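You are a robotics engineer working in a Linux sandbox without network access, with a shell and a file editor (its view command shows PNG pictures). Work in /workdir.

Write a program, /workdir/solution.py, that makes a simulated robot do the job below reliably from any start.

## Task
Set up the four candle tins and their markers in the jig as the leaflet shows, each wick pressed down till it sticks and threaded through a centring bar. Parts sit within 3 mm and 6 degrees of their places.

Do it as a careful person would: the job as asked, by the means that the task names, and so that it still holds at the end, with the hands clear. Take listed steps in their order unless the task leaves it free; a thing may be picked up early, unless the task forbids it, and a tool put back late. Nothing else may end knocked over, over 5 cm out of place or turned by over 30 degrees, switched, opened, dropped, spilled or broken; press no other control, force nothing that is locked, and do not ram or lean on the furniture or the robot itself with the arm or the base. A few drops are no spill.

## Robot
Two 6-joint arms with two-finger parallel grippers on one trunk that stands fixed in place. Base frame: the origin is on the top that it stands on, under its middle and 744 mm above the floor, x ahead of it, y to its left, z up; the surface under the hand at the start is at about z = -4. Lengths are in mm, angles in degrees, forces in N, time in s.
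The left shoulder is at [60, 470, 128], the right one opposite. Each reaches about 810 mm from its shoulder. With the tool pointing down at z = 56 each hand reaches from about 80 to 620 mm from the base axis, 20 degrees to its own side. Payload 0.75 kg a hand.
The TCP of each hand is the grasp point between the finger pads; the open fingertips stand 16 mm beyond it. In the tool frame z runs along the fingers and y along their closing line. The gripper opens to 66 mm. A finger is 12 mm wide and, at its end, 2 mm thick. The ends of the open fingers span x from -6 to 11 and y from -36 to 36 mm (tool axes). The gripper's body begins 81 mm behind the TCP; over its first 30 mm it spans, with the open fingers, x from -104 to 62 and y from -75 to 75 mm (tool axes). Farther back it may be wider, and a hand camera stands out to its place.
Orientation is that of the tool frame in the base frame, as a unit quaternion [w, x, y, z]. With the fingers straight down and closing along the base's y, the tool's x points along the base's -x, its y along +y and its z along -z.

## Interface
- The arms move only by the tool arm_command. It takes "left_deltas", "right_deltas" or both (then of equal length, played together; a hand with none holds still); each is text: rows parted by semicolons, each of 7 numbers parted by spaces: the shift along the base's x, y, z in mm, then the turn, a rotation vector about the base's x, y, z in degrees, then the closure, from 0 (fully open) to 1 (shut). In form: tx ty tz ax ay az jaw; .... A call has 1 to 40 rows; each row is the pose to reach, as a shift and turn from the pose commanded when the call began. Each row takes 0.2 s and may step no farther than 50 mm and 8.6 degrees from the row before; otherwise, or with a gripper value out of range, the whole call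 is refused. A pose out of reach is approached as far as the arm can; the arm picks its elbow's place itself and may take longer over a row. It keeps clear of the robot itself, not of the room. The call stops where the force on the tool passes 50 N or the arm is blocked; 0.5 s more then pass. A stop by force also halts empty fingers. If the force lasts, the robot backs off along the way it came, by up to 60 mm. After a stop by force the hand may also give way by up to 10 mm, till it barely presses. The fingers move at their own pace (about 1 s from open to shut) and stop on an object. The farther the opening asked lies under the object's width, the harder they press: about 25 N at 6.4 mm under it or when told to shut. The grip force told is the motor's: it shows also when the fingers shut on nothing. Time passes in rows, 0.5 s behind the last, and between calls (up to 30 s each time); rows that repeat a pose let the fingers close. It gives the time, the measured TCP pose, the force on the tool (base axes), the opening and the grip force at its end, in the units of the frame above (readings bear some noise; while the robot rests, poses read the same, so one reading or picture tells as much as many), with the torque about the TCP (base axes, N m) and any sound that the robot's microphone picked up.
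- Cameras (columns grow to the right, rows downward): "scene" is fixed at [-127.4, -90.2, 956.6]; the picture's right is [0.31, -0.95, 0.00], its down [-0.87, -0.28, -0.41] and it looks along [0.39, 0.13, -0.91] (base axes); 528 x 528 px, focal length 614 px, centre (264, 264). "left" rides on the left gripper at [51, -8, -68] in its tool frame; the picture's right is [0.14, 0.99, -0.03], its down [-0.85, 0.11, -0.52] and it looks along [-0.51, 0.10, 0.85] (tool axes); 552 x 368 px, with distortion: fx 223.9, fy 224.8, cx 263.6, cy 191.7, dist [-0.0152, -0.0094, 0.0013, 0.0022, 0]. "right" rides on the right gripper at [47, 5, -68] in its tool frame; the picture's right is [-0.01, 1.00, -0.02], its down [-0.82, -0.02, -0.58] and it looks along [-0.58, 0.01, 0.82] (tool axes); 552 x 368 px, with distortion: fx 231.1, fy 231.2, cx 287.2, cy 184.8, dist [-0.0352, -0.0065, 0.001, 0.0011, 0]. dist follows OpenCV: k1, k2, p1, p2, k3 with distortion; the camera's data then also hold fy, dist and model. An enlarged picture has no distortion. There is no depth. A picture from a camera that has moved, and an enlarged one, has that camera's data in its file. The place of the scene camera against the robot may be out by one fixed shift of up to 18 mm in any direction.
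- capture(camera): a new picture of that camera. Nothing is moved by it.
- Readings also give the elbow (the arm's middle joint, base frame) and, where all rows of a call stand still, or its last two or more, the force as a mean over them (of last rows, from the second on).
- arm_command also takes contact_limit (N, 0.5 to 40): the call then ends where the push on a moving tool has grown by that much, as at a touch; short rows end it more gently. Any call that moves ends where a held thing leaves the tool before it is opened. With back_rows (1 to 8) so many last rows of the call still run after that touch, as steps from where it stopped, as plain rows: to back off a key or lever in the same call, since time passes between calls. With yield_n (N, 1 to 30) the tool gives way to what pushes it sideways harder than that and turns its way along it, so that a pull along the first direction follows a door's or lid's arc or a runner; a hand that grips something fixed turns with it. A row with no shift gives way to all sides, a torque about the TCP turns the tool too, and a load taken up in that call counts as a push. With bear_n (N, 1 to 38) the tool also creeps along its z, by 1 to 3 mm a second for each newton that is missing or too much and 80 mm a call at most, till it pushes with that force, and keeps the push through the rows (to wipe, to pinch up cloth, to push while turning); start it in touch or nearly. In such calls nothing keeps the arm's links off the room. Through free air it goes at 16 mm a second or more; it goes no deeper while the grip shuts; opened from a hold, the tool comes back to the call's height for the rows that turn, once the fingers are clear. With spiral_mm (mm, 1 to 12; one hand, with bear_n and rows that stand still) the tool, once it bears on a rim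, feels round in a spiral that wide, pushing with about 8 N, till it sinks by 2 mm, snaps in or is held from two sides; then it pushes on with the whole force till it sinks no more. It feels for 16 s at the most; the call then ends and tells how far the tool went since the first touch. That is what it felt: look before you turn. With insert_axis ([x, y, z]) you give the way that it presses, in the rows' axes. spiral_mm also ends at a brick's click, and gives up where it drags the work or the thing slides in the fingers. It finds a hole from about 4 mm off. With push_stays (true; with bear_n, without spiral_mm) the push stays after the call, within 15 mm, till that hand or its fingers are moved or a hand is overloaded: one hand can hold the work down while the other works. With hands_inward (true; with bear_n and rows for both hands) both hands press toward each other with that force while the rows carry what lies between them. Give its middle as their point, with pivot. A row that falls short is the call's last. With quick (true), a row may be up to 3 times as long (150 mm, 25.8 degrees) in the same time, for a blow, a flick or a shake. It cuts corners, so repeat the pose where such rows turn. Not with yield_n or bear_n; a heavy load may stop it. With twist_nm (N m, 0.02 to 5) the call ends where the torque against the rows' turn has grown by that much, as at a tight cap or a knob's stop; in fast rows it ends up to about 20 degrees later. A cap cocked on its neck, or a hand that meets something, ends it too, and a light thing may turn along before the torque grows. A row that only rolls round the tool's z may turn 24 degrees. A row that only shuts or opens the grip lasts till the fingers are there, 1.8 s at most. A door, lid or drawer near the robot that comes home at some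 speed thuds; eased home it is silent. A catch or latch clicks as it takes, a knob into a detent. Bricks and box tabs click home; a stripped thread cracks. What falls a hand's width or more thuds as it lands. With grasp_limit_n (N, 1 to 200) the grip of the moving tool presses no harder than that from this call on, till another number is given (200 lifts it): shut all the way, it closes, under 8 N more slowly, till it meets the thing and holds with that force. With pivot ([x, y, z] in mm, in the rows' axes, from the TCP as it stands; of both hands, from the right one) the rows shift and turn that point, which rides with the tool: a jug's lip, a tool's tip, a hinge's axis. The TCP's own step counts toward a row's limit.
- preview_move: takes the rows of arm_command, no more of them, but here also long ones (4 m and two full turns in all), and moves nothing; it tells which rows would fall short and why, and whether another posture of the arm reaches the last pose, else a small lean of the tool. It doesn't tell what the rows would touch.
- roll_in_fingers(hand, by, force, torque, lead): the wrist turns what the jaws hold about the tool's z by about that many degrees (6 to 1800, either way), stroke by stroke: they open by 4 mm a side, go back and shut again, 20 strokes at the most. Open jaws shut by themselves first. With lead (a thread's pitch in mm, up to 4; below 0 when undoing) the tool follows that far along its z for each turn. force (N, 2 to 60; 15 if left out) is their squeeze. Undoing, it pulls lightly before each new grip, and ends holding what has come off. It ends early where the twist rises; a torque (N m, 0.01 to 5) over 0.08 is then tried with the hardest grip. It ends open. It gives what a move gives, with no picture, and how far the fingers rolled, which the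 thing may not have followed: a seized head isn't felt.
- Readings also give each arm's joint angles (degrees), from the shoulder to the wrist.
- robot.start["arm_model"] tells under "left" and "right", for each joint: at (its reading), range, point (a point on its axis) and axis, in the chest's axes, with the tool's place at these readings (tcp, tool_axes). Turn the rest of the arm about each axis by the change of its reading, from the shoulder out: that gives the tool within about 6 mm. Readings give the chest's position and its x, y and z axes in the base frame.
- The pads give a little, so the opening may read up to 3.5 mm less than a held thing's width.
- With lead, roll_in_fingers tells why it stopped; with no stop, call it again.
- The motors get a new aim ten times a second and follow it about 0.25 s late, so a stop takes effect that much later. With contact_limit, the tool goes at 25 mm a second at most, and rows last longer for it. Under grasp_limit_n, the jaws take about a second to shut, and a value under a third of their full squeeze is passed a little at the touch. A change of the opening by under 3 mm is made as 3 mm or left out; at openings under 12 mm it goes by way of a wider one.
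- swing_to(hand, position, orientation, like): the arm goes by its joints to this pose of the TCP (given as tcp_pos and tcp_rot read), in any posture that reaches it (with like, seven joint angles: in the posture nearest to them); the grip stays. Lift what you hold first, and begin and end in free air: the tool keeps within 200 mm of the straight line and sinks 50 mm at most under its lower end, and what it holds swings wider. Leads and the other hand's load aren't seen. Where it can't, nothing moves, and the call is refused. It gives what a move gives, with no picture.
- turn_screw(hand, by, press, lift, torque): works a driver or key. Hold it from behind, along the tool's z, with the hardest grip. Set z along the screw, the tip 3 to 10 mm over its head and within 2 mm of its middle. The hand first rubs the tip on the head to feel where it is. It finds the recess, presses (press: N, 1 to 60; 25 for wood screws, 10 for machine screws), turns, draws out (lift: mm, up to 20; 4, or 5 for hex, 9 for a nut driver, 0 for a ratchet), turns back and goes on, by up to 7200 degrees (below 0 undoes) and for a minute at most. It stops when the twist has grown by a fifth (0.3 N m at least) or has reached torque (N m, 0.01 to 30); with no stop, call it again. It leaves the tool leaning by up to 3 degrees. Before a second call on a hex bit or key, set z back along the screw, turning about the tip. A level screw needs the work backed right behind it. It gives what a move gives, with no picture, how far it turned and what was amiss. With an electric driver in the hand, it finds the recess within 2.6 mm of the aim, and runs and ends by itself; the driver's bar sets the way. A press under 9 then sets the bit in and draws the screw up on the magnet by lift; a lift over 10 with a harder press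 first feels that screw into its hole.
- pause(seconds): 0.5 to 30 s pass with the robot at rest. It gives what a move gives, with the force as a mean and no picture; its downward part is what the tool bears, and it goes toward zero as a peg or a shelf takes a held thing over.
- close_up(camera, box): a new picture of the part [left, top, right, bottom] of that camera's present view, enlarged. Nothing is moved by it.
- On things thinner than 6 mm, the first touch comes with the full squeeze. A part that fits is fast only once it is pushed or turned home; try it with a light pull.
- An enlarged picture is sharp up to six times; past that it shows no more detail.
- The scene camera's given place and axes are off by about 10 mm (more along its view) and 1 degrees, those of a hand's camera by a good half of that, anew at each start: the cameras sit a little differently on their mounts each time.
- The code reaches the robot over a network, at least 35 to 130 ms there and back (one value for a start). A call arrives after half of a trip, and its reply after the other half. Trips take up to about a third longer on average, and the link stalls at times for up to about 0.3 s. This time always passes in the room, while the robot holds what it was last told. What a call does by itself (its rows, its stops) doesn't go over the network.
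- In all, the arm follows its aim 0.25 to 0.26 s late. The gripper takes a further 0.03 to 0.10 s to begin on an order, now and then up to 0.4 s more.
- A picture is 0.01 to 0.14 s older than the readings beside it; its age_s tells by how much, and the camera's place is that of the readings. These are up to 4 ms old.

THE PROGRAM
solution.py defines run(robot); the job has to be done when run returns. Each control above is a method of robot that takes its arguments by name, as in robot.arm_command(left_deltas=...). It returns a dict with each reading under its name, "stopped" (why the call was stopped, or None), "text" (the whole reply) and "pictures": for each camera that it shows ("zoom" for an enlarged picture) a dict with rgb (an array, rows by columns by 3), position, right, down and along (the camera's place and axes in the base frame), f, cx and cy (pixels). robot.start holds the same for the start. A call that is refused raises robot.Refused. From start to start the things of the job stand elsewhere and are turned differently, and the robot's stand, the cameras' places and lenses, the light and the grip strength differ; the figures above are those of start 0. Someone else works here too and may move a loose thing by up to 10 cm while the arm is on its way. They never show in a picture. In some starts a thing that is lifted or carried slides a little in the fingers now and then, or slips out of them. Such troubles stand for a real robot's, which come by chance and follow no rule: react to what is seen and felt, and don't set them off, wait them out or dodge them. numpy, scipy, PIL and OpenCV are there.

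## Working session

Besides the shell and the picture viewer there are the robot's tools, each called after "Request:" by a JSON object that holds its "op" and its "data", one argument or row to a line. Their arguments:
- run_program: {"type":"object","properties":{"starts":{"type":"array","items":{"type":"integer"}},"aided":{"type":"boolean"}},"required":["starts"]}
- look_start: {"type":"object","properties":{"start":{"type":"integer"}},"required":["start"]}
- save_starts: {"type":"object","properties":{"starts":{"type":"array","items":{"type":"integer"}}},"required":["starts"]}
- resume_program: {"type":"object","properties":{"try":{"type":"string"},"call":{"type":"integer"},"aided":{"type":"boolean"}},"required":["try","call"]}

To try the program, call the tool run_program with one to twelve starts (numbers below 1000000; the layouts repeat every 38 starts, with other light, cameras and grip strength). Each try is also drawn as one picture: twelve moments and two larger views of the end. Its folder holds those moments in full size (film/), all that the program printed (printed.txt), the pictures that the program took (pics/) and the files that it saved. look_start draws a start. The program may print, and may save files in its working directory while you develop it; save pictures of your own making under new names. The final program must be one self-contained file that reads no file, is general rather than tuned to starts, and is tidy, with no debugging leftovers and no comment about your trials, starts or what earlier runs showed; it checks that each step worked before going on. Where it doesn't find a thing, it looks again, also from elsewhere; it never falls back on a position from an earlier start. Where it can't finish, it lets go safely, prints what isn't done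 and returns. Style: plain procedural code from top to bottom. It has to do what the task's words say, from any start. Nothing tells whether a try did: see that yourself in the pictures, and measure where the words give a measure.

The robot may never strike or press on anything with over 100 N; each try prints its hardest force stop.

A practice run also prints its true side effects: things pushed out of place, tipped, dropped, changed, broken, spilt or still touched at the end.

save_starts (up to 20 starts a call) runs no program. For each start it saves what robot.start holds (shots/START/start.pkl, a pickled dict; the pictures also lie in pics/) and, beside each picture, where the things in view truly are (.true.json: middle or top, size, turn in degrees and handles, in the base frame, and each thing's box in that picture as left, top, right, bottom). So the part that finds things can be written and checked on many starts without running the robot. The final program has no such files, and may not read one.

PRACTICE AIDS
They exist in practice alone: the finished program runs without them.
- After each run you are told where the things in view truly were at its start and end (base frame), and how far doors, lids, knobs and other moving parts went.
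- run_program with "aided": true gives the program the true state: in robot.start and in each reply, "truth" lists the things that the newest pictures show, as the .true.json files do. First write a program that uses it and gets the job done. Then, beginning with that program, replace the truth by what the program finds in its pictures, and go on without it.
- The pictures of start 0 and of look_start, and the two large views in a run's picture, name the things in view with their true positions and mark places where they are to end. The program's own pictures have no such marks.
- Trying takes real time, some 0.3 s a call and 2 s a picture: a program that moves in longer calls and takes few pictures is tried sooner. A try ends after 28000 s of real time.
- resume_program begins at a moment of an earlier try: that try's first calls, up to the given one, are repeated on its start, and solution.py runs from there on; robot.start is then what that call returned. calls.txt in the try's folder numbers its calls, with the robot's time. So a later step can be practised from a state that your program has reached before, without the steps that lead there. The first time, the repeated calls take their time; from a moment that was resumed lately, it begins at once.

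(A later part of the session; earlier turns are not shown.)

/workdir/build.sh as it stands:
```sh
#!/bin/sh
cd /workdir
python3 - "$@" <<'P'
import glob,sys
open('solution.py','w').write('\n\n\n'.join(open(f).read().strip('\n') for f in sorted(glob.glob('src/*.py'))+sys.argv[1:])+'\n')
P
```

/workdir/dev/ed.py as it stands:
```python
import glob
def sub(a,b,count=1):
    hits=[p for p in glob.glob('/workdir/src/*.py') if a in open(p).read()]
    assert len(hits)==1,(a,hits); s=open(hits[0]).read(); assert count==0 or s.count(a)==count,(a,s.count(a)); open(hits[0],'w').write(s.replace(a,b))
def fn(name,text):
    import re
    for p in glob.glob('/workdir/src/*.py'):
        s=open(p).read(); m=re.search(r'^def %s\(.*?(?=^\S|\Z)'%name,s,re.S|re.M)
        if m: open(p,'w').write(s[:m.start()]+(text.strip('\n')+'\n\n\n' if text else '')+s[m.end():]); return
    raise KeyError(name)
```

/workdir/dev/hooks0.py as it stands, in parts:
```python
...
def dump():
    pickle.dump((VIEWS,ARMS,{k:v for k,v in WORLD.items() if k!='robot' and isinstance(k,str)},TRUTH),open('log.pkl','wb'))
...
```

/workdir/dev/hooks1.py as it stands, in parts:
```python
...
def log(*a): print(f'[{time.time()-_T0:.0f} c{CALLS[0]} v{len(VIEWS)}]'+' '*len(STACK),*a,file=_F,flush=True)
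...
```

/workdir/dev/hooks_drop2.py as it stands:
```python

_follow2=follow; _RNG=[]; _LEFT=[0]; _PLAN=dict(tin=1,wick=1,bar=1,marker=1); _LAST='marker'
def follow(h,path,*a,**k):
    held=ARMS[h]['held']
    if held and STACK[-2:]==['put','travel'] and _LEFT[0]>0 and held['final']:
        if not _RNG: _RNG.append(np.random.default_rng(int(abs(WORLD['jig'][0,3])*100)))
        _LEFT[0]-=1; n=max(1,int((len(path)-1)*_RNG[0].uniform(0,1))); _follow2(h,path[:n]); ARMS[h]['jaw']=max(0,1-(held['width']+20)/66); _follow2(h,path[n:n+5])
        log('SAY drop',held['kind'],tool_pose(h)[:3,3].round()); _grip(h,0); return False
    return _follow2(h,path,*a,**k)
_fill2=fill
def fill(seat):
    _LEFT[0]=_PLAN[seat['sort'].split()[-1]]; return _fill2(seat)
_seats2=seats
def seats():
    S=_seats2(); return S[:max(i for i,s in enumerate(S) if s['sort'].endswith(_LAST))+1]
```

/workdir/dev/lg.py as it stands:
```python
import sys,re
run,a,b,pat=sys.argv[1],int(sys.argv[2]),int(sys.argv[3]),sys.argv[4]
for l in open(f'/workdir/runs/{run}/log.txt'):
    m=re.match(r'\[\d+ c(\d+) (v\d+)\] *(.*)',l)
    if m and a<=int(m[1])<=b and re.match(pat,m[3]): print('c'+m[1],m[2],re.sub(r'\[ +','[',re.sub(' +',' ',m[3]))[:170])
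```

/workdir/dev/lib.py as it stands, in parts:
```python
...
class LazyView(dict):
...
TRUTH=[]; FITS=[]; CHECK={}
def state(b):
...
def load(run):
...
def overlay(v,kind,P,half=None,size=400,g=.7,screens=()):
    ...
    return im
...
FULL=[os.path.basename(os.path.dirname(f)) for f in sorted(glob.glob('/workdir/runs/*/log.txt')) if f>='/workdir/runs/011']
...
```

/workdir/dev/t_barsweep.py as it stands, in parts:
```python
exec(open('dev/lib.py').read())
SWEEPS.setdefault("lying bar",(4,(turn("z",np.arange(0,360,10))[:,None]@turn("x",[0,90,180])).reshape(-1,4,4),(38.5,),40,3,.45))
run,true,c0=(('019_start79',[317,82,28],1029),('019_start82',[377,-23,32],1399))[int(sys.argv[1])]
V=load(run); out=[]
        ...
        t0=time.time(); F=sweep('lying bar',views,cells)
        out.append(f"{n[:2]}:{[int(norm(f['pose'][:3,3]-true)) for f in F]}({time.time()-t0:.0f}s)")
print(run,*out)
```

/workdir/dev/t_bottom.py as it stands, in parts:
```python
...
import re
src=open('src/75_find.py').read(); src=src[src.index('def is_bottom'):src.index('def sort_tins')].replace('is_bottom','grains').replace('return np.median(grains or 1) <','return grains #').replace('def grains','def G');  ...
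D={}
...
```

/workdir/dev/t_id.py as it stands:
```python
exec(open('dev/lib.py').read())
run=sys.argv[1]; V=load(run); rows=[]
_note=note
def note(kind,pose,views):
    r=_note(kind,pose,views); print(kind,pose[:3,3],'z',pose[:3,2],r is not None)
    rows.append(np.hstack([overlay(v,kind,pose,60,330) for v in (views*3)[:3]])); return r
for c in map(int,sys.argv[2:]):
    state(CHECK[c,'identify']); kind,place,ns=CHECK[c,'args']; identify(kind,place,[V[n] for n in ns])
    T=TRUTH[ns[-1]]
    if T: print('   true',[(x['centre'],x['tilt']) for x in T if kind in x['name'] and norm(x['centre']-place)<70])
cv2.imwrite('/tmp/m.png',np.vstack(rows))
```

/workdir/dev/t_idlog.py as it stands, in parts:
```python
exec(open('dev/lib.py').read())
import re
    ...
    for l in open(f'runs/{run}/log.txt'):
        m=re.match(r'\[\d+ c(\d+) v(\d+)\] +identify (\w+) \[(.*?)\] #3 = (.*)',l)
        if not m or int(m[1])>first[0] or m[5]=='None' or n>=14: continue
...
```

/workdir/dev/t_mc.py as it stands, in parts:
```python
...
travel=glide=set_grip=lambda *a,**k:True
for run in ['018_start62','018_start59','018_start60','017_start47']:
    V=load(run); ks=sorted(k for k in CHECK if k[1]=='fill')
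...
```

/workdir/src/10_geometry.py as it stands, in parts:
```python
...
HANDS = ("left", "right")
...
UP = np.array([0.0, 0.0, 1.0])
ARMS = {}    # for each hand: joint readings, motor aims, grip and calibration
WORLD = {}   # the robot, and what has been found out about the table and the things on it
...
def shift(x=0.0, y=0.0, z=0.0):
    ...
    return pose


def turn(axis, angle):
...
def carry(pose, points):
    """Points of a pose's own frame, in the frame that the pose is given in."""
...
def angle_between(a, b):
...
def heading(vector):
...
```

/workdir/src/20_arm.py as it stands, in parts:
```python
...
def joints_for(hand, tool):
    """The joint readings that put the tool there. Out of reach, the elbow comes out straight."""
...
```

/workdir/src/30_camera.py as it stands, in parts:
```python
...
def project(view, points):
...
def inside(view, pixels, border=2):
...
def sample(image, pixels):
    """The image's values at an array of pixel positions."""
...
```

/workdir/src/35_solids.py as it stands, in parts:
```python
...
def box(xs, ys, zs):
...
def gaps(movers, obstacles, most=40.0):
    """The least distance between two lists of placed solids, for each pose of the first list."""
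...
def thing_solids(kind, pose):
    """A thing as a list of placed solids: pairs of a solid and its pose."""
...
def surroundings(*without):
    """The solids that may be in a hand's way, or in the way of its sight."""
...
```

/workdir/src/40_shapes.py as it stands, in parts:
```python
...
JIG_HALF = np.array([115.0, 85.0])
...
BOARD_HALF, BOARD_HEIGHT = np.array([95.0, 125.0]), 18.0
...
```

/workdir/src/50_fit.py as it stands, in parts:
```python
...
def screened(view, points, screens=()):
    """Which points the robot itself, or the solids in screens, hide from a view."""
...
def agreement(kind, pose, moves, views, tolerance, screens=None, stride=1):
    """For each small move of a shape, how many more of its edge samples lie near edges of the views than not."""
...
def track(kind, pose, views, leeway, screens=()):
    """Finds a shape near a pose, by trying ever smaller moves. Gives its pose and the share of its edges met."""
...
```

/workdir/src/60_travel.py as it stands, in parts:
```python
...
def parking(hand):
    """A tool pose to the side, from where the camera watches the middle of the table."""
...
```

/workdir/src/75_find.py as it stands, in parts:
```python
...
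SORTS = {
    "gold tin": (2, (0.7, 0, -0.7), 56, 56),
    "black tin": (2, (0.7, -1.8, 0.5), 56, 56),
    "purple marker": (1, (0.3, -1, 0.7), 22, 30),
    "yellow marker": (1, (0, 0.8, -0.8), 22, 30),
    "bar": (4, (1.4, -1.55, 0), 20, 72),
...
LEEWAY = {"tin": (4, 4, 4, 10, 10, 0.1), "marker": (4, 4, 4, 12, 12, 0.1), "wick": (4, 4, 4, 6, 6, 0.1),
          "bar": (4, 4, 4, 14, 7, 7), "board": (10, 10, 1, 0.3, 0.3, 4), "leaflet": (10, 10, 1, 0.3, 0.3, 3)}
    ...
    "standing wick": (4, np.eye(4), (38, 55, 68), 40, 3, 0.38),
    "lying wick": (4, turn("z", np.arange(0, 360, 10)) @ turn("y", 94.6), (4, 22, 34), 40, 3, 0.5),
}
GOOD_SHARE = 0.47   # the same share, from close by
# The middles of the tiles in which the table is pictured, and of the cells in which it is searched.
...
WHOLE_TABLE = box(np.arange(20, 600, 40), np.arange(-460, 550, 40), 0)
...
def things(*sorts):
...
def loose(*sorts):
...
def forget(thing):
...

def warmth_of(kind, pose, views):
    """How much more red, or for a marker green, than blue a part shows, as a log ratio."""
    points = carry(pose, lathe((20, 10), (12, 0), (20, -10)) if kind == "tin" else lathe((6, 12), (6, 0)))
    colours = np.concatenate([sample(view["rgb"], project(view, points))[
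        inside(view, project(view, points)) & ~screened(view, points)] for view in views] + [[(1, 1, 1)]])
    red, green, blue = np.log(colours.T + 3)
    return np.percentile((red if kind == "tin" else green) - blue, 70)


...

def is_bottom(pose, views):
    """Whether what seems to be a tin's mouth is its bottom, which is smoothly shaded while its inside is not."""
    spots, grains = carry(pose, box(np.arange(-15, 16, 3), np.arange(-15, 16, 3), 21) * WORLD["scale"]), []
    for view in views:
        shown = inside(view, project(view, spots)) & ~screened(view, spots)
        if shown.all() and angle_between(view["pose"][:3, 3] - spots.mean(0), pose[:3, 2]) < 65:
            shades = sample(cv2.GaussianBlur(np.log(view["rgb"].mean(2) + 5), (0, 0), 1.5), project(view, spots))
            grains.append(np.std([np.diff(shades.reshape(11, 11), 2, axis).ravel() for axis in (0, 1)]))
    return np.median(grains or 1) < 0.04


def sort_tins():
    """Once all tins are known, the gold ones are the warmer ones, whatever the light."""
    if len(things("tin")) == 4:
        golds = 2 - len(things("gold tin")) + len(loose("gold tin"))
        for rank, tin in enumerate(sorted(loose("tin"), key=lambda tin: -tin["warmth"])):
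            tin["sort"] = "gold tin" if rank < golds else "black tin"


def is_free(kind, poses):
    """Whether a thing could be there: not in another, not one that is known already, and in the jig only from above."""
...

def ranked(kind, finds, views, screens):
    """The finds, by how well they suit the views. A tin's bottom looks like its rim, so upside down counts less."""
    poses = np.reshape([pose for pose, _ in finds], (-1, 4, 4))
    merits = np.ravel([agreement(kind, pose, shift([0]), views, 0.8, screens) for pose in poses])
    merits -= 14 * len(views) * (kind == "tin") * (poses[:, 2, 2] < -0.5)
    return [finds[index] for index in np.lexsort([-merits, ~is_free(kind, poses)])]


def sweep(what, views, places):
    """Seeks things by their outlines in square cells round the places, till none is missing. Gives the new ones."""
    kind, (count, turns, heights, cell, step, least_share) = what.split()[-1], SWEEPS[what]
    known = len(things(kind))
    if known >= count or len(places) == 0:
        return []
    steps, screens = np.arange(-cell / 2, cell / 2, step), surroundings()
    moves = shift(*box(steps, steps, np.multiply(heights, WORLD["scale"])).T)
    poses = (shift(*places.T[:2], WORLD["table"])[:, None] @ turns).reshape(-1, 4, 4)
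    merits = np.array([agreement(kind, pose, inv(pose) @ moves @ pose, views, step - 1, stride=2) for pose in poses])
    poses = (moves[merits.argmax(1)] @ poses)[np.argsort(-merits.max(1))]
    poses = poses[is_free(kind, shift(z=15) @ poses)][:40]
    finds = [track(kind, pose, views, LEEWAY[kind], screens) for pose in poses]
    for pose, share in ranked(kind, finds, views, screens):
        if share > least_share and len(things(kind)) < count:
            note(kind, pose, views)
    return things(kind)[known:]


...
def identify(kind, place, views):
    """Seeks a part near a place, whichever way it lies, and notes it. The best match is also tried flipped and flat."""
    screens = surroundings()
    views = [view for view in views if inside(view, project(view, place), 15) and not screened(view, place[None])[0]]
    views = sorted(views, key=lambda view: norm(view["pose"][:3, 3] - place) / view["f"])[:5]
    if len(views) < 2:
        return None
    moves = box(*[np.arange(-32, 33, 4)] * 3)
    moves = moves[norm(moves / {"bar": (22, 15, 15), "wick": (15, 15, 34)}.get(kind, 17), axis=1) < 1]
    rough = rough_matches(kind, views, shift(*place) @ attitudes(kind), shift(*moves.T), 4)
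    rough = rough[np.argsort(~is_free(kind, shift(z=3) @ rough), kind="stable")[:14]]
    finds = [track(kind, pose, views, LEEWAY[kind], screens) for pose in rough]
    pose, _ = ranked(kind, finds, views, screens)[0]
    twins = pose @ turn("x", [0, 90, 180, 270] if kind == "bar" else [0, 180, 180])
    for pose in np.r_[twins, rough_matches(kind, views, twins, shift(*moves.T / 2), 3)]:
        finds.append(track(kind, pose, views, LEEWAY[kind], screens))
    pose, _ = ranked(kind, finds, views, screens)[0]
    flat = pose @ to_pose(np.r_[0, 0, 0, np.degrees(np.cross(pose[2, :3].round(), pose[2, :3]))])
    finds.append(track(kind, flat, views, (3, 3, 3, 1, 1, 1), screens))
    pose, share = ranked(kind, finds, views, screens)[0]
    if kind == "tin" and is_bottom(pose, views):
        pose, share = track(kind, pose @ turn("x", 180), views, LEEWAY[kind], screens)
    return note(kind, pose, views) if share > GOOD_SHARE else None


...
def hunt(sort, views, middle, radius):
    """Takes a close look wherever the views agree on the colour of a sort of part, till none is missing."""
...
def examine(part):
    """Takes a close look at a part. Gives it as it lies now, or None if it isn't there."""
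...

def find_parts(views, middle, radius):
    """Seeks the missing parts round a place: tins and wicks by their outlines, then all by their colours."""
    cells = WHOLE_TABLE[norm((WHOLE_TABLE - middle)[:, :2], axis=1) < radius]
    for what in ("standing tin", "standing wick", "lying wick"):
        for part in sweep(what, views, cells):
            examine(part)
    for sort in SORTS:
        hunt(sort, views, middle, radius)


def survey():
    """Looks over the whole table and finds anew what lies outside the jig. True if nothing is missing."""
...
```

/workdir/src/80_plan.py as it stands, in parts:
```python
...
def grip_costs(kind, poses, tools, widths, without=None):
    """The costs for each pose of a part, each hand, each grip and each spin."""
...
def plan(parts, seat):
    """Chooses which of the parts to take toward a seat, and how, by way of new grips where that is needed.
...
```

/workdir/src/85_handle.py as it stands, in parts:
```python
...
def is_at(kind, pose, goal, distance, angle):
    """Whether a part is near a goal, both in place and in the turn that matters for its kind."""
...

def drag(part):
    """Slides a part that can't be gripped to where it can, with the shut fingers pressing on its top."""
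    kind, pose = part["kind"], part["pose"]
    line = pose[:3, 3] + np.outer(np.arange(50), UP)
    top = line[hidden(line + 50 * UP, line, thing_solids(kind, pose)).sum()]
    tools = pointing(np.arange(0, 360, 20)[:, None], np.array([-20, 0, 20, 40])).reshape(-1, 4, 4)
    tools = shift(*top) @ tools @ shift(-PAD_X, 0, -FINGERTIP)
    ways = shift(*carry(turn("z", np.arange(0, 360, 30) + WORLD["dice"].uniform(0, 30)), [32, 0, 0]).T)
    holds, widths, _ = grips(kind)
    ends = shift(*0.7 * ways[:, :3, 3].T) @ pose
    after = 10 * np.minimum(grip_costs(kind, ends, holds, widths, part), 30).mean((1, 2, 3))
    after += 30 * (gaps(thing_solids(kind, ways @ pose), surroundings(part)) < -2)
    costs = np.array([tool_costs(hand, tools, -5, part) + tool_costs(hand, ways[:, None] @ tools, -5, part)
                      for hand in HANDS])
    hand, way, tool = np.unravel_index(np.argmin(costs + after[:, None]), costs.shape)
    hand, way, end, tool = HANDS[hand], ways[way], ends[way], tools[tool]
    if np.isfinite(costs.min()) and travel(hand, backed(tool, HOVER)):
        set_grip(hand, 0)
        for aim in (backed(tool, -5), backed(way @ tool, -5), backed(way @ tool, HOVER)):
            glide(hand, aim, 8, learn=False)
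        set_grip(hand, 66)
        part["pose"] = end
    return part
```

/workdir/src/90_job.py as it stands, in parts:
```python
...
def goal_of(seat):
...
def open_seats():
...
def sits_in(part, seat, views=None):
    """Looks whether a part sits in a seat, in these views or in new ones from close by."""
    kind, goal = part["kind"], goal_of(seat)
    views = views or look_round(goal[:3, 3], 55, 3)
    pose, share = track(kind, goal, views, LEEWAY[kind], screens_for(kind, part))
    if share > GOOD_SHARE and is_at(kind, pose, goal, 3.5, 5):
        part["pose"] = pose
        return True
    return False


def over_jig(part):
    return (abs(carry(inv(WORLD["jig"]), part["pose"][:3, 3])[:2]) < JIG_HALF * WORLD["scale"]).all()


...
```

```bash
cd /workdir && export OMP_NUM_THREADS=1 OPENBLAS_NUM_THREADS=1; python3 - <<'E'
import sys; sys.path.insert(0,'dev')
from ed import *
sub('''(4, 22, 34), 40, 3, 0.5),
''','''(4, 22, 34), 40, 3, 0.5),
    "lying bar": (4, turn("z", np.arange(0, 360, 10))[:, None] @ turn("x", [0, 90, 180]), (8, 38, 66), 40, 3, 0.45),
''')
sub('''[:, None] @ turns).reshape(-1, 4, 4)''','''[:, None] @ turns.reshape(-1, 4, 4)).reshape(-1, 4, 4)''')
fn('over_jig','')
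sub('over_jig(part)','over_jig(part["pose"][:3, 3])')
sub('''def warmth_of(''','''def over_jig(points, border=0):
    return (abs(carry(inv(WORLD["jig"]), points)[..., :2]) < JIG_HALF * WORLD["scale"] + border).all(-1)


def warmth_of(''')
fn('find_parts','''def find_parts(views, middle, radius):
    """Seeks the missing parts round a place, by their outlines and by their colours. Among the tins only the
    outline tells a bar."""
    cells = WHOLE_TABLE[norm((WHOLE_TABLE - middle)[:, :2], axis=1) < radius]
    for what in ("standing tin", "standing wick", "lying wick"):
        for part in sweep(what, views, cells):
            examine(part)
    for sort in SORTS:
        hunt(sort, views, middle, radius)
    for part in sweep("lying bar", views, cells[over_jig(cells, 35)]):
        examine(part)''')
sub('''    """Seeks the missing parts round a place, by their outlines and by their colours. Among the tins only the
    outline tells a bar."""''','''    """Seeks the missing parts round a place, by outline and by colour. At the jig a bar's colour hardly stands out."""''')
E
awk 'length>120' src/*.py
cat > dev/t_mc2.py <<'E'
exec(open('dev/lib.py').read())
import collections
rng=np.random.default_rng(int(sys.argv[1])); R=collections.Counter(); t0=time.time(); HARD=[]
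travel=glide=set_grip=lambda *a,**k:True
for run in [r for r in FULL if '013'<r<'018'][int(sys.argv[1])::2]:
    V=load(run); ks=sorted(k for k in CHECK if k[1]=='fill')
    for k in ks:
        state(CHECK[k])
        if not open_seats() or not loose(open_seats()[0]['sort']): continue
        seat=open_seats()[0]; part=loose(seat['sort'])[rng.integers(len(loose(seat['sort'])))]; kind=part['kind']
        for h in HANDS: ARMS[h]['joints']=joints_for(h,parking(h))
        on=lambda P,m=0:any((abs(carry(inv(b['pose']),P[:3,3])[:2])<BOARD_HALF*WORLD['scale']-m).all() for b in things('board'))
        for _ in range(200):
            P=shift(*carry(turn('z',rng.uniform(0,360)),[rng.uniform(50,100),0,0]))@part['pose']; P[:3,:3]=turn('z',rng.uniform(-25,25))[:3,:3]@P[:3,:3]
            if on(P,5)==on(P)==on(part['pose']) and gaps(thing_solids(kind,(shift(z=9)@P)[None]),surroundings(part))[0]>4 and P[0,3]>-60 and abs(P[1,3])<530: break
        else: continue
        part['pose']=P; res='stuck'; st=pickle.dumps((ARMS,{k:v for k,v in WORLD.items() if isinstance(k,str)})); i=[t is part for t in WORLD['things']].index(True)
        for d in range(6):
            if plan([part],goal_of(seat)): res=f'ok{d}'; break
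            old=part['pose']; drag(part)
            if part['pose'] is old: res='nodrag'; break
        R[kind,res]+=1
        if res!='ok0': HARD.append((st,i)); pickle.dump(HARD,open(f'/tmp/hard{sys.argv[1]}.pkl','wb')); print(run,kind,P[:3,3].round(),res,flush=True)
print(sorted(R.items()),f'{time.time()-t0:.0f}s')
E
(python3 dev/t_mc2.py 0 > /tmp/o1 2>&1 & python3 dev/t_mc2.py 1 > /tmp/o2 2>&1; wait); cat /tmp/o1 /tmp/o2
```

```text
014_start760442 bar [486. -19.   1.] ok2
[(('bar', 'ok0'), 43), (('bar', 'ok2'), 1), (('marker', 'ok0'), 22), (('tin', 'ok0'), 52), (('wick', 'ok0'), 52)] 198s
[(('bar', 'ok0'), 44), (('marker', 'ok0'), 22), (('tin', 'ok0'), 48), (('wick', 'ok0'), 48)] 119s
```

```bash
cd /workdir && export OMP_NUM_THREADS=1 OPENBLAS_NUM_THREADS=1; cat > dev/t_drag.py <<'E'
exec(open('dev/lib.py').read())
travel=glide=set_grip=lambda *a,**k:True
if len(sys.argv)>1:
    src=open('src/85_handle.py').read(); src=src[src.index('def drag'):]
    src=src.replace('''    after += 30 * (gaps''','''    after += 10 * np.minimum(grip_costs(kind, ways @ ways @ pose, holds, widths, part), 30).mean((1, 2, 3))
    after += 30 * (gaps'''); exec(src)
for run,c0 in (('019_start79',1646),('018_start59',1550)):
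    V=load(run); c=min(k for k in CHECK if k[1]=='drag' and k[0]>=c0)
    for seed in range(4):
        state(CHECK[c]); WORLD['dice']=np.random.default_rng(seed); seat=open_seats()[0]; part=loose(seat['sort'])[0]; o=[]
        for d in range(7):
            o.append(str(part['pose'][:2,3].round()))
            if plan([part],goal_of(seat)): o.append('OK'); break
            drag(part)
        print(run,part['kind'],*o,flush=True)
    print(things('leaflet')[0]['pose'][:2,3],[(b['pose'][:2,3],heading(b['pose'][:3,0])) for b in things('board')],heading(part['pose'][:3,0]))
E
(python3 dev/t_drag.py > /tmp/o1 2>&1 & python3 dev/t_drag.py 1 > /tmp/o2 2>&1; wait); cat /tmp/o1; echo; cat /tmp/o2
```

```text
019_start79 bar [ 424. -112.] [417. -90.] [425. -70.] [414. -50.] OK
019_start79 bar [ 424. -112.] [418. -90.] [419. -68.] [429. -47.] [410. -36.] OK
019_start79 bar [ 424. -112.] [421. -89.] [418. -67.] [409. -47.] OK
019_start79 bar [ 424. -112.] [423. -89.] [421. -67.] [412. -46.] OK
[450.3   29.24] [(array([ 278.04, -170.64]), np.float64(96.03976110336592)), (array([301.4 , 353.69]), np.float64(96.16525703283405))] 77.99195061278577
018_start59 marker [431.  11.] [438. -10.] [442. -32.] OK
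018_start59 marker [431.  11.] [437. -11.] [448. -30.] OK
018_start59 marker [431.  11.] [434. -11.] [438. -33.] OK
018_start59 marker [431.  11.] [432. -11.] [435. -34.] OK
[545.68 114.08] [(array([ 372.92, -184.1 ]), np.float64(91.41846146403464)), (array([367.72, 339.73]), np.float64(89.70452905393739))] -74.58922368048557

019_start79 bar [ 424. -112.] [417. -90.] [414. -68.] [413. -46.] OK
019_start79 bar [ 424. -112.] [418. -90.] [419. -68.] [417. -45.] [398. -33.] OK
019_start79 bar [ 424. -112.] [421. -89.] [418. -67.] [409. -47.] OK
019_start79 bar [ 424. -112.] [423. -89.] [421. -67.] [412. -46.] OK
[450.3   29.24] [(array([ 278.04, -170.64]), np.float64(96.03976110336592)), (array([301.4 , 353.69]), np.float64(96.16525703283405))] 77.99195061278577
018_start59 marker [431.  11.] [438. -10.] [452. -28.] OK
018_start59 marker [431.  11.] [437. -11.] [425. -30.] OK
018_start59 marker [431.  11.] [434. -11.] [448. -29.] OK
018_start59 marker [431.  11.] [432. -11.] [423. -32.] OK
[545.68 114.08] [(array([ 372.92, -184.1 ]), np.float64(91.41846146403464)), (array([367.72, 339.73]), np.float64(89.70452905393739))] -74.58922368048557
```

```bash
cd /workdir && export OMP_NUM_THREADS=1 OPENBLAS_NUM_THREADS=1; ./build.sh dev/hooks1.py dev/hooks_drop2.py && python3 -c "import solution"; (nohup python3 dev/t_idlog.py 0 > /tmp/o1 2>&1 &); (nohup python3 dev/t_idlog.py 1 > /tmp/o2 2>&1 &); sleep 1; echo started
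```

```text
started
```

Request:
{"op": "run_program", "data": {
  "starts": [79,82,84,78],
  "aided": true
}}

```text
start 79: the program ran to its end; ended at 4665 s after 2188 calls; force stops 0; side effects: none; picture: runs/020_start79/film.png
truly, at the start (base frame, mm): wicking jig middle [290.0, 73.0, 5.0], turned 15.0 degrees; black candle tin middle [355.0, 447.0, 29.0], turned 177.0 degrees; black candle tin middle [373.0, 315.0, 29.0], turned -24.0 degrees; gold candle tin middle [256.0, 422.0, 29.0], turned 99.0 degrees; gold candle tin middle [277.0, 293.0, 29.0], turned -99.0 degrees; centring bar middle [108.0, -87.0, -1.0], turned 76.0 degrees; centring bar middle [396.0, -140.0, 16.0], turned 110.0 degrees; centring bar middle [359.0, -192.0, 16.0], turned -158.0 degrees; centring bar middle [234.0, -241.0, 16.0], turned -119.0 degrees; purple scent marker middle [11.0, 267.0, 9.0], turned -21.0 degrees; yellow scent marker middle [139.0, 266.0, 9.0], turned -174.0 degrees; tabbed wick middle [187.0, -119.0, 42.0], turned -151.0 degrees; tabbed wick middle [245.0, -112.0, 42.0], turned 7.0 degrees; tabbed wick middle [303.0, -105.0, 42.0], turned -149.0 degrees; tabbed wick middle [361.0, -98.0, 42.0], turned -107.0 degrees; wick board middle [281.0, -169.0, 0.0], turned -83.0 degrees
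truly, at the end (base frame, mm): wicking jig middle [290.0, 73.0, 5.0], turned 15.0 degrees; black candle tin middle [298.0, 119.0, 29.0], turned -60.0 degrees; black candle tin middle [214.0, 97.0, 29.0], turned -161.0 degrees; gold candle tin middle [236.0, 12.0, 29.0], turned -17.0 degrees; gold candle tin middle [322.0, 36.0, 29.0], turned 154.0 degrees; centring bar middle [322.0, 36.0, 52.0], turned 15.0 degrees; centring bar middle [447.0, -7.0, 0.0], turned -94.0 degrees; centring bar middle [215.0, 97.0, 52.0], turned -165.0 degrees; centring bar middle [298.0, 119.0, 52.0], turned 15.0 degrees; purple scent marker middle [11.0, 267.0, 9.0], turned -21.0 degrees; yellow scent marker middle [139.0, 266.0, 9.0], turned -174.0 degrees; tabbed wick middle [298.0, 119.0, 48.0], turned -105.0 degrees; tabbed wick middle [214.0, 97.0, 48.0], turned 130.0 degrees; tabbed wick middle [236.0, 12.0, 48.0], turned -51.0 degrees; tabbed wick middle [322.0, 36.0, 48.0], turned -159.0 degrees; tin board middle [297.0, 356.0, 0.0], turned -83.0 degrees
Not done: the bar at x = -68, y = -44 mm in the jig.
Not done: the yellow marker at x = 86, y = -44 mm in the jig.
Not done: the purple marker at x = 86, y = 44 mm in the jig.

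start 82: the program ran to its end; ended at 4541 s after 2370 calls; force stops 0; side effects: wt marker0 on the floor; picture: runs/020_start82/film.png
truly, at the start (base frame, mm): wicking jig middle [385.0, -7.0, 8.0], turned -106.0 degrees; black candle tin middle [545.0, 311.0, 32.0], turned -37.0 degrees; black candle tin middle [378.0, 281.0, 32.0], turned 157.0 degrees; gold candle tin middle [401.0, 368.0, 32.0], turned -157.0 degrees; gold candle tin middle [521.0, 176.0, 32.0], turned -144.0 degrees; centring bar middle [200.0, -223.0, 2.0], turned 69.0 degrees; centring bar middle [298.0, -315.0, 19.0], turned 53.0 degrees; centring bar middle [358.0, -327.0, 19.0], turned 49.0 degrees; centring bar middle [448.0, -320.0, 16.0], turned 176.0 degrees; purple scent marker middle [231.0, 394.0, 12.0], turned -83.0 degrees; yellow scent marker middle [256.0, 296.0, 12.0], turned 6.0 degrees; tabbed wick middle [277.0, -175.0, 45.0], turned -74.0 degrees; tabbed wick middle [334.0, -187.0, 45.0], turned -34.0 degrees; tabbed wick middle [391.0, -199.0, 45.0], turned -179.0 degrees; tabbed wick middle [448.0, -212.0, 45.0], turned -73.0 degrees; wick board middle [350.0, -252.0, 3.0], turned -102.0 degrees
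truly, at the end (base frame, mm): wicking jig middle [385.0, -7.0, 8.0], turned -106.0 degrees; black candle tin middle [445.0, 45.0, 32.0], turned 36.0 degrees; black candle tin middle [422.0, -38.0, 32.0], turned -149.0 degrees; gold candle tin middle [337.0, -13.0, 32.0], turned -95.0 degrees; gold candle tin middle [363.0, 71.0, 32.0], turned 178.0 degrees; centring bar middle [421.0, -38.0, 55.0], turned 74.0 degrees; centring bar middle [336.0, -12.0, 55.0], turned -106.0 degrees; centring bar middle [444.0, 45.0, 55.0], turned 74.0 degrees; centring bar middle [362.0, 72.0, 55.0], turned -106.0 degrees; purple scent marker middle [-589.0, 247.0, -735.0], turned -25.0 degrees; yellow scent marker middle [256.0, 296.0, 12.0], turned 6.0 degrees; tabbed wick middle [445.0, 45.0, 51.0], turned -139.0 degrees; tabbed wick middle [337.0, -13.0, 51.0], turned 145.0 degrees; tabbed wick middle [422.0, -38.0, 51.0], turned 27.0 degrees; tabbed wick middle [363.0, 71.0, 51.0], turned -159.0 degrees; wick board middle [350.0, -252.0, 3.0], turned -102.0 degrees
Not done: the purple marker at x = 85, y = 43 mm in the jig.
Not done: the yellow marker at x = 85, y = -43 mm in the jig.

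start 84: the program ran to its end; ended at 3142 s after 1653 calls; force stops 0; side effects: none; picture: runs/020_start84/film.png
truly, at the start (base frame, mm): wicking jig middle [218.0, 74.0, 5.0], turned -170.0 degrees; black candle tin middle [217.0, 375.0, 27.0], turned -139.0 degrees; black candle tin middle [368.0, 260.0, 27.0], turned -67.0 degrees; gold candle tin middle [358.0, 422.0, 27.0], turned 139.0 degrees; gold candle tin middle [286.0, 266.0, 27.0], turned 35.0 degrees; centring bar middle [136.0, -150.0, -2.0], turned -125.0 degrees; centring bar middle [409.0, -196.0, 15.0], turned -62.0 degrees; centring bar middle [429.0, -274.0, -1.0], turned -116.0 degrees; centring bar middle [335.0, -219.0, 15.0], turned 70.0 degrees; purple scent marker middle [123.0, 214.0, 8.0], turned -101.0 degrees; yellow scent marker middle [78.0, 253.0, 8.0], turned 105.0 degrees; tabbed wick middle [223.0, -129.0, 40.0], turned -31.0 degrees; tabbed wick middle [279.0, -134.0, 40.0], turned -12.0 degrees; tabbed wick middle [334.0, -139.0, 40.0], turned 176.0 degrees; tabbed wick middle [390.0, -144.0, 40.0], turned -120.0 degrees; wick board middle [301.0, -194.0, -1.0], turned -95.0 degrees
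truly, at the end (base frame, mm): wicking jig middle [218.0, 74.0, 5.0], turned -170.0 degrees; black candle tin middle [207.0, 30.0, 27.0], turned 179.0 degrees; black candle tin middle [289.0, 44.0, 27.0], turned -178.0 degrees; gold candle tin middle [193.0, 112.0, 27.0], turned -12.0 degrees; gold candle tin middle [274.0, 127.0, 27.0], turned -136.0 degrees; centring bar middle [193.0, 112.0, 49.0], turned 10.0 degrees; centring bar middle [274.0, 127.0, 49.0], turned -170.0 degrees; centring bar middle [290.0, 44.0, 49.0], turned -170.0 degrees; centring bar middle [207.0, 29.0, 49.0], turned -170.0 degrees; purple scent marker middle [145.0, 19.0, 26.0], turned 55.0 degrees; yellow scent marker middle [130.0, 101.0, 26.0], turned -44.0 degrees; tabbed wick middle [274.0, 127.0, 46.0], turned 2.0 degrees; tabbed wick middle [289.0, 44.0, 46.0], turned 97.0 degrees; tabbed wick middle [207.0, 30.0, 46.0], turned 62.0 degrees; tabbed wick middle [193.0, 112.0, 46.0], turned -172.0 degrees; tin board middle [289.0, 331.0, -1.0], turned -87.0 degrees

start 78: the program ran to its end; ended at 5456 s after 3468 calls; force stops 0; side effects: wt wick0 was dropped, not set down; picture: runs/020_start78/film.png
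truly, at the start (base frame, mm): wicking jig middle [296.0, 35.0, 8.0], turned -119.0 degrees; black candle tin middle [416.0, 368.0, 31.0], turned 125.0 degrees; black candle tin middle [414.0, 213.0, 31.0], turned 90.0 degrees; gold candle tin middle [318.0, 354.0, 31.0], turned -176.0 degrees; gold candle tin middle [314.0, 255.0, 31.0], turned 111.0 degrees; centring bar middle [64.0, -217.0, 1.0], turned 158.0 degrees; centring bar middle [166.0, -334.0, 13.0], turned 122.0 degrees; centring bar middle [232.0, -253.0, 19.0], turned 2.0 degrees; centring bar middle [280.0, -303.0, 19.0], turned 12.0 degrees; purple scent marker middle [89.0, 280.0, 11.0], turned -154.0 degrees; yellow scent marker middle [151.0, 222.0, 11.0], turned -162.0 degrees; tabbed wick middle [149.0, -177.0, 45.0], turned 166.0 degrees; tabbed wick middle [206.0, -185.0, 45.0], turned -129.0 degrees; tabbed wick middle [263.0, -192.0, 45.0], turned -44.0 degrees; tabbed wick middle [321.0, -200.0, 45.0], turned 174.0 degrees; wicking leaflet middle [549.0, -18.0, 126.0], turned -97.0 degrees
truly, at the end (base frame, mm): wicking jig middle [296.0, 35.0, 8.0], turned -119.0 degrees; black candle tin middle [325.0, -4.0, 31.0], turned 101.0 degrees; black candle tin middle [367.0, 71.0, 31.0], turned -41.0 degrees; gold candle tin middle [249.0, 38.0, 31.0], turned 167.0 degrees; gold candle tin middle [292.0, 115.0, 31.0], turned 4.0 degrees; centring bar middle [64.0, -217.0, 1.0], turned 158.0 degrees; centring bar middle [166.0, -334.0, 13.0], turned 122.0 degrees; centring bar middle [232.0, -253.0, 19.0], turned 3.0 degrees; centring bar middle [280.0, -303.0, 19.0], turned 13.0 degrees; purple scent marker middle [89.0, 280.0, 11.0], turned -154.0 degrees; yellow scent marker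 middle [151.0, 222.0, 11.0], turned -162.0 degrees; tabbed wick middle [207.0, 114.0, -2.0], turned 121.0 degrees; tabbed wick middle [234.0, -215.0, 14.0], turned -137.0 degrees; tabbed wick middle [421.0, 158.0, 30.0], turned -146.0 degrees; tabbed wick middle [320.0, -200.0, 45.0], turned 175.0 degrees; tin board middle [344.0, 308.0, 2.0], turned -95.0 degrees
Not done: the wick at x = -68, y = -43 mm in the jig.
Not done: the wick at x = -68, y = 43 mm in the jig.
Not done: the wick at x = 19, y = -43 mm in the jig.
Not done: the wick at x = 19, y = 43 mm in the jig.
Not done: the bar at x = -68, y = -43 mm in the jig.
Not done: the bar at x = -68, y = 43 mm in the jig.
Not done: the bar at x = 19, y = -43 mm in the jig.
Not done: the bar at x = 19, y = 43 mm in the jig.
Not done: the purple marker at x = 85, y = 43 mm in the jig.
Not done: the yellow marker at x = 85, y = -43 mm in the jig.
```

```bash
cd /workdir && cat /tmp/o1 /tmp/o2 | cut -c1-110; python3 dev/lg.py 020_start78 430 1500 'SAY|drag =|plan|fill|take =|survey \.\.|lower =|set_aside|identify wick.*t[0-9][0-9]' | sed 's/plan .* = /plan = /; s/identify wick .* = /id /; s/cost 0.0 //' | cut -c1-150 | head -50
```

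```text
011_start25 14 minagr 50 c152 wick 1.3mm t1.3->1.4
012_start17 14 minagr 68
013_start41 14 minagr 57
013_start46 14 minagr 71 c202 bar 0.5mm t1.2->1.1
013_start52 14 minagr 69 c190 bar 1.3mm t0.1->0.7
014_start12673 14 minagr 61
014_start29542 14 minagr 61
014_start3838 14 minagr 55 c154 wick 1.7mm t0.1->0.9
014_start760442 14 minagr 73
015_start39 14 minagr 70 c164 wick 1.9mm t0.2->0.2 c190 bar 2.1mm t1.2->0.5 c208 bar 0.3mm t177.0->179.8
015_start42 14 minagr 32
012_start10 14 minagr 66
012_start20 14 minagr 65
013_start44 14 minagr 71
013_start50 14 minagr 75
013_start53 14 minagr 70 c147 tin 0.8mm t31.8->150.1
014_start1998 14 minagr 59
014_start342059 14 minagr 71
014_start570018 14 minagr 74
014_start89119 14 minagr 75
015_start40 14 minagr 69
015_start43 14 minagr 64
c434 v173 lower = True
c444 v176 plan = <left gold tin[120.3 80. 19.4]t87.4 lean 27,60 spot [4.3 0. 7.1] -> [289.3 115.8 30.9]t0.0 True>
c450 v177 take = True
c465 v185 lower = True
c474 v188 fill = True
c474 v188 fill wick[-67.5 -43.4] ...
c475 v188 plan = <right wick[204.6 -183.7 44.3]t0.2 lean 20,20 spot [-2.1 0. 20.4] -> [289.3 115.8 50.1]t0.0 True>
c482 v189 take = True
c484 v189 SAY drop wick [227. -103. 201.]
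c501 v196 id wick[232.3 -213.7 13.5]t91.5
c502 v196 plan = <right wick[147. -175.8 44.2]t0.1 lean 20,20 spot [-2.1 0. 20.4] -> [289.3 115.8 50.1]t0.0 True>
c509 v197 take = True
c520 v203 lower = False
c527 v207 lower = False
c534 v211 lower = False
c541 v215 lower = False
c552 v221 lower = False
c559 v225 lower = False
c566 v229 lower = False
c573 v233 lower = False
c575 v233 set_aside right ...
c591 v239 lower = True
c591 v239 set_aside = True
c601 v242 plan = <left wick[220.1 180.3 30.1]t0.2 lean 0,0 spot [0. 0. 20.] -> [289.3 115.8 50.1]t0.0 True>
c607 v243 take = True
c617 v249 lower = False
c624 v253 lower = False
c631 v257 lower = False
c638 v261 lower = False
c649 v267 lower = False
c656 v271 lower = False
c663 v275 lower = False
c670 v279 lower = False
c672 v279 set_aside left ...
c687 v285 lower = True
c687 v285 set_aside = True
c697 v288 plan = <left wick[121. 79. 28.9]t0.1 lean 0,0 spot [0. 0. 20.] -> [289.3 115.8 50.1]t0.0 True>
c703 v289 take = True
c713 v295 lower = None
c724 v301 lower = None
c726 v301 set_aside left ...
c743 v307 lower = True
c743 v307 set_aside = True
c752 v310 survey ...
c827 v346 id wick[231.6 -213.2 13.6]t90.9
c866 v364 plan = <left wick[119.4 79.5 30. ]t0.1 lean 0,0 spot [0. 0. 20.] -> [289.3 115.8 50.1]t0.0 True>
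c872 v365 take = True
c882 v371 lower = False
c889 v375 lower = False
c896 v379 lower = False
```

```bash
cd /workdir && export OMP_NUM_THREADS=1 OPENBLAS_NUM_THREADS=1; python3 dev/lg.py 020_start78 385 475 'SAY|plan|identify|fit \d+ tin' | sed 's/plan .* = /plan = /; s/cost 0.0 //' | cut -c1-150; rm -f /tmp/m.png; python3 dev/t_id.py 020_start78 $(python3 dev/lg.py 020_start78 385 475 'identify' | sed 's/^c\([0-9]*\).*/\1/'); cp /tmp/m.png /tmp/m1.png; cat > /tmp/a.py <<'E'
exec(open('dev/lib.py').read())
import re
src=open('src/75_find.py').read(); src=src[src.index('def is_bottom'):src.index('def sort_tins')].replace('is_bottom','G').replace('return np.median(grains or 1) <','return grains #'); exec(src)
run='013_start53'; V=load(run); first=min(k for k in CHECK if k[1]=='fill')
l=[l for l in open(f'runs/{run}/log.txt') if ' c147 ' in l and 'identify' in l][0]; m=re.match(r'\[\d+ c(\d+) v(\d+)\] +identify (\w+) \[(.*?)\] #3 = (.*)',l)
state(CHECK[first]); place=np.array(m[4].split(),float); t=min(things('tin'),key=lambda t:norm(t['pose'][:3,3]-place)); views=[LazyView(v) for v in V[int(m[2])-3:int(m[2])]]
print(np.round(G(t['pose'],views),3).tolist(),[angle_between(v['pose'][:3,3]-t['pose'][:3,3],t['pose'][:3,2]).round() for v in views])
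cv2.imwrite('/tmp/m.png',np.vstack([cv2.imread('/tmp/m1.png'),np.hstack([overlay(v,'tin',t['pose'],60,330) for v in views])]))
E
python3 /tmp/a.py
```

```text
c389 v158 fit 23 tin 0.84 shift [-0. -0.4 -0.6] turn [0.2 -0. -0. ] | true-est [0.4 0.1 0.8] tilt 0/0.2
c390 v158 plan = <left gold tin[311.5 256.9 30.4]t0.9 lean 1,0 spot [0. 0. 4.6] -> [289.3 115.8 30.9]t0.0 True>
c393 v159 fit 24 tin 0.82 shift [0. -0.2 -0.1] turn [0. 0. 0.] | true-est [-0.1 0. 0.7] tilt 0/0.9
c398 v159 SAY drop tin [294. 136. 152.]
c415 v166 identify tin [424.5 111.3 21.5] #3 = gold tin[437.5 105.2 19.9]t89.8
c416 v166 plan = <left gold tin[437.5 105.2 19.9]t89.8 lean 10,10 spot [-4.9 0. -0.9] -> [120. 80. 20.1]t90.0 Fals
c419 v167 fit 25 tin 0.92 shift [0.1 -0. -0.1] turn [0. -0. 0.] | true-est [-0.1 -0.5 0.2] tilt 90/89.8
c426 v169 fit 26 tin 0.89 shift [-0.1 0. -0.7] turn [-1.8 -1. 0.1] H0 | true-est [0.5 -0.9 0.2] tilt 92/92.3
c430 v171 fit 27 tin 0.83 shift [0.1 -0.2 -0.2] turn [-0.1 -0.1 0.1] H0 | true-est [-0.1 -0.3 -0.1] tilt 90/90.1
c434 v173 fit 28 tin 0.87 shift [-0.1 0.1 0.1] turn [0.6 0.4 -0. ] H0 | true-est [0.1 -0. -0.4] tilt 90/89.3
c443 v176 identify tin [119.3 78.7 19.4] #3 = gold tin[120.3 80. 19.4]t87.4
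c444 v176 plan = <left gold tin[120.3 80. 19.4]t87.4 lean 27,60 spot [4.3 0. 7.1] -> [289.3 115.8 30.9]t0.0 True>
c447 v177 fit 29 tin 0.57 shift [-0.1 -0.1 0. ] turn [0. 0. 0.] | true-est [0.2 -1.1 0.6] tilt 90/87.5
c456 v181 fit 32 tin 0.67 shift [-0. 0.2 -0.3] turn [1.7 -0.7 0. ] H0 | true-est [-0. 0.3 1.1] tilt 177/1.8
c460 v183 fit 33 tin 0.67 shift [0. 0.1 -0. ] turn [-0.1 0.2 0. ] H0 | true-est [-0.6 -0.4 1. ] tilt 179/0.1
c465 v185 fit 34 tin 0.71 shift [-0. 0.1 -0. ] turn [0.3 -0.1 0. ] H0 | true-est [-0.3 -0.5 1.4] tilt 179/0.3
c474 v188 fit 35 tin 0.72 shift [0.5 0.1 0.6] turn [-0.6 -0.2 0. ] | true-est [-0.4 -0.2 -0.5] tilt 180/0.6
c475 v188 plan = <right wick[204.6 -183.7 44.3]t0.2 lean 20,20 spot [-2.1 0. 20.4] -> [289.3 115.8 50.1]t0.0 True>
tin [437.5  105.22  19.88] z [-0.58 -0.81  0.  ] True
   true [([439.0, 104.0, 20.0], 90)]
tin [120.28  79.95  19.39] z [ 0.48 -0.88  0.04] True
   true [([122.0, 78.0, 20.0], 90)]
[0.2980000078678131, 0.019999999552965164, 0.014000000432133675] [np.float64(11.0), np.float64(56.0), np.float64(55.0)]
```

View /tmp/m.png

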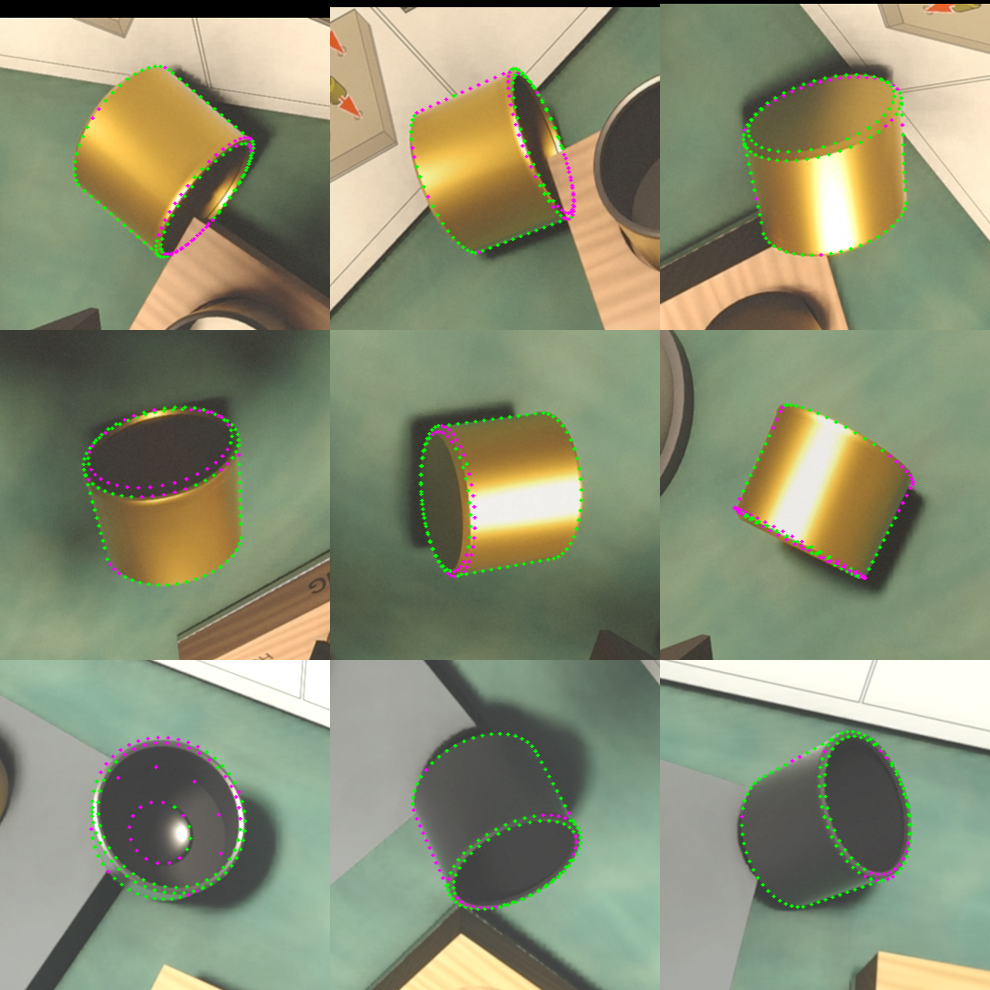

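```bash
cd /workdir && export OMP_NUM_THREADS=1 OPENBLAS_NUM_THREADS=1; python3 - <<'E'
import sys; sys.path.insert(0,'dev')
from ed import *
sub('''    if kind == "tin" and is_bottom(pose, views):
        pose, share = track(kind, pose @ turn("x", 180), views, LEEWAY[kind], screens)
''','')
fn('is_bottom','''def is_shut(pose, views):
    """Whether a tin's upper end is its bottom: that is smoothly shaded, while through its mouth the floor shows."""
    end, grains = pose @ shift(z=21 * WORLD["scale"] * np.sign(pose[2, 2])), []
    spots = carry(end, box(np.arange(-15, 16, 3), np.arange(-15, 16, 3), 0))
    for view in views:
        slant = angle_between((view["pose"] - end)[:3, 3], (end - pose)[:3, 3])
        if slant < 41 and (inside(view, project(view, spots)) & ~screened(view, spots)).all():
            shades = sample(cv2.GaussianBlur(np.log(view["rgb"].mean(2) + 5), (0, 0), 1.5), project(view, spots))
            grains.append(np.std([np.diff(shades.reshape(11, 11), 2, axis).ravel() for axis in (0, 1)]))
    return max(grains, default=1) < 0.04''')
fn('ranked','''def ranked(kind, finds, views, screens):
    """The finds, by how well they suit the views. A tin's rim looks like its bottom, so upside down needs proof."""
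    poses = np.reshape([pose for pose, _ in finds], (-1, 4, 4))
    merits = np.ravel([agreement(kind, pose, shift([0]), views, 0.8, screens) for pose in poses])
    doubts = np.array([kind == "tin" and pose[2, 2] < -0.5 and not is_shut(pose, views) for pose in poses])
    return [finds[index] for index in np.lexsort([14 * len(views) * doubts - merits, ~is_free(kind, poses)])]''')
sub('''    if share > GOOD_SHARE and is_at(kind, pose, goal, 3.5, 5):''','''    if share > GOOD_SHARE and is_at(kind, pose, goal, 3.5, 5) and not (kind == "tin" and is_shut(pose, views)):''')
E
awk 'length>120' src/*.py
cat > dev/t_tins.py <<'E'
exec(open('dev/lib.py').read())
import re
src=open('src/75_find.py').read(); src=src[src.index('def is_shut'):src.index('def sort_tins')].replace('is_shut','G').replace('default=1) <','default=1) #'); exec(src)
S=[]; n=0
for run in FULL[int(sys.argv[1])::2]:
    V=load(run); first=min(k for k in CHECK if k[1]=='fill'); k=0
    for f in FITS:
        if f['kind']=='tin' and f['where']=='sits_in':
            g=G(f['pose'],[LazyView(V[i]) for i,_ in f['views']]); S.append(g)
            if g<.08: print(run,'sits_in',f['views'][0][0],round(g,3))
    for l in open(f'runs/{run}/log.txt'):
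        m=re.match(r'\[\d+ c(\d+) v(\d+)\] +identify tin \[(.*?)\] #3 = \w+ tin\[(.*)\]t(.*)',l)
        if not m: continue
        c=int(m[1]); place=np.array(m[3].split(),float); was=np.array(m[4].split(),float); views=[LazyView(v) for v in V[int(m[2])-3:int(m[2])]]
        T=[x for v in views for x in TRUTH[v['n']] or [] if x['name'].endswith('tin')]; tilt=min(T,key=lambda x:norm(x['centre']-was))['tilt'] if T else float(m[5]); k+=1
        if tilt<5 and k>2: continue
        if (c,'args') in CHECK: state(CHECK[c,'identify'])
        else: state(CHECK[max(q for q in CHECK if q[1]=='fill' and q[0]<=max(c,first[0]))]); forget(min(things('tin'),key=lambda t:norm(t['pose'][:3,3]-was)))
        r=identify('tin',place,views); n+=1
        if r is None or abs(angle_between(r['pose'][:3,2],UP)-tilt)>5 or norm(r['pose'][:3,3]-was)>3: print(run,c,'true',tilt,r and (r['pose'][:3,3],r['pose'][:3,2]),flush=True)
        elif tilt>5: print('ok',run[4:],tilt,r['pose'][:3,2] if 80<tilt<100 else '',end='; ')
print(n,'ids; sits_in',len(S),np.percentile(S,[0,1,5,50]))
E
(python3 dev/t_tins.py 0 > /tmp/o1 2>&1 & python3 dev/t_tins.py 1 > /tmp/o2 2>&1; wait); cat /tmp/o1 /tmp/o2
```

```text
ok start17 27 ; ok start62 90 [-0.15 -0.99  0.  ]; ok start62 27 ; ok start62 179.8 ; ok start62 90 [-0.5   0.87  0.  ]; ok start82 90 [-0.01  1.    0.01]; ok start82 90 [-0.01  1.   -0.01]; ok start82 23 ; ok start82 90 [-0.26 -0.96  0.  ]; ok start82 90 [0.87 0.49 0.  ]; ok start84 180 ; ok start84 90 [-0. -1. -0.]; ok start84 90 [ 0.21 -0.98  0.01]; 55 ids; sits_in 180 [0.12 0.21 0.27 0.45]
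ok start53 32 ; ok start43 90 [0.18 0.98 0.03]; 018_start48 sits_in 135 0.024
018_start48 sits_in 820 0.009
018_start48 sits_in 1440 0.015
018_start48 sits_in 1978 0.011
ok start48 180 ; ok start48 90 [-1.   -0.03 -0.  ]; ok start79 90 [ 0.46 -0.89  0.01]; ok start79 90 [-0.09  1.    0.01]; 020_start78 sits_in 185 0.018
020_start78 sits_in 620 0.016
020_start78 sits_in 1059 0.047
020_start78 sits_in 1519 0.007
ok start78 90 [-0.58 -0.81  0.  ]; ok start78 90 [-0.5   0.87  0.  ]; 020_start82 254 true 24 (array([456.72,  39.32,  32.66]), array([ 0.78, -0.24,  0.58]))
ok start82 24 ; ok start82 24 ; ok start82 24 ; ok start82 180 ; ok start82 90 [ 0.5  -0.86  0.  ]; 54 ids; sits_in 176 [0.01 0.01 0.21 0.43]
```

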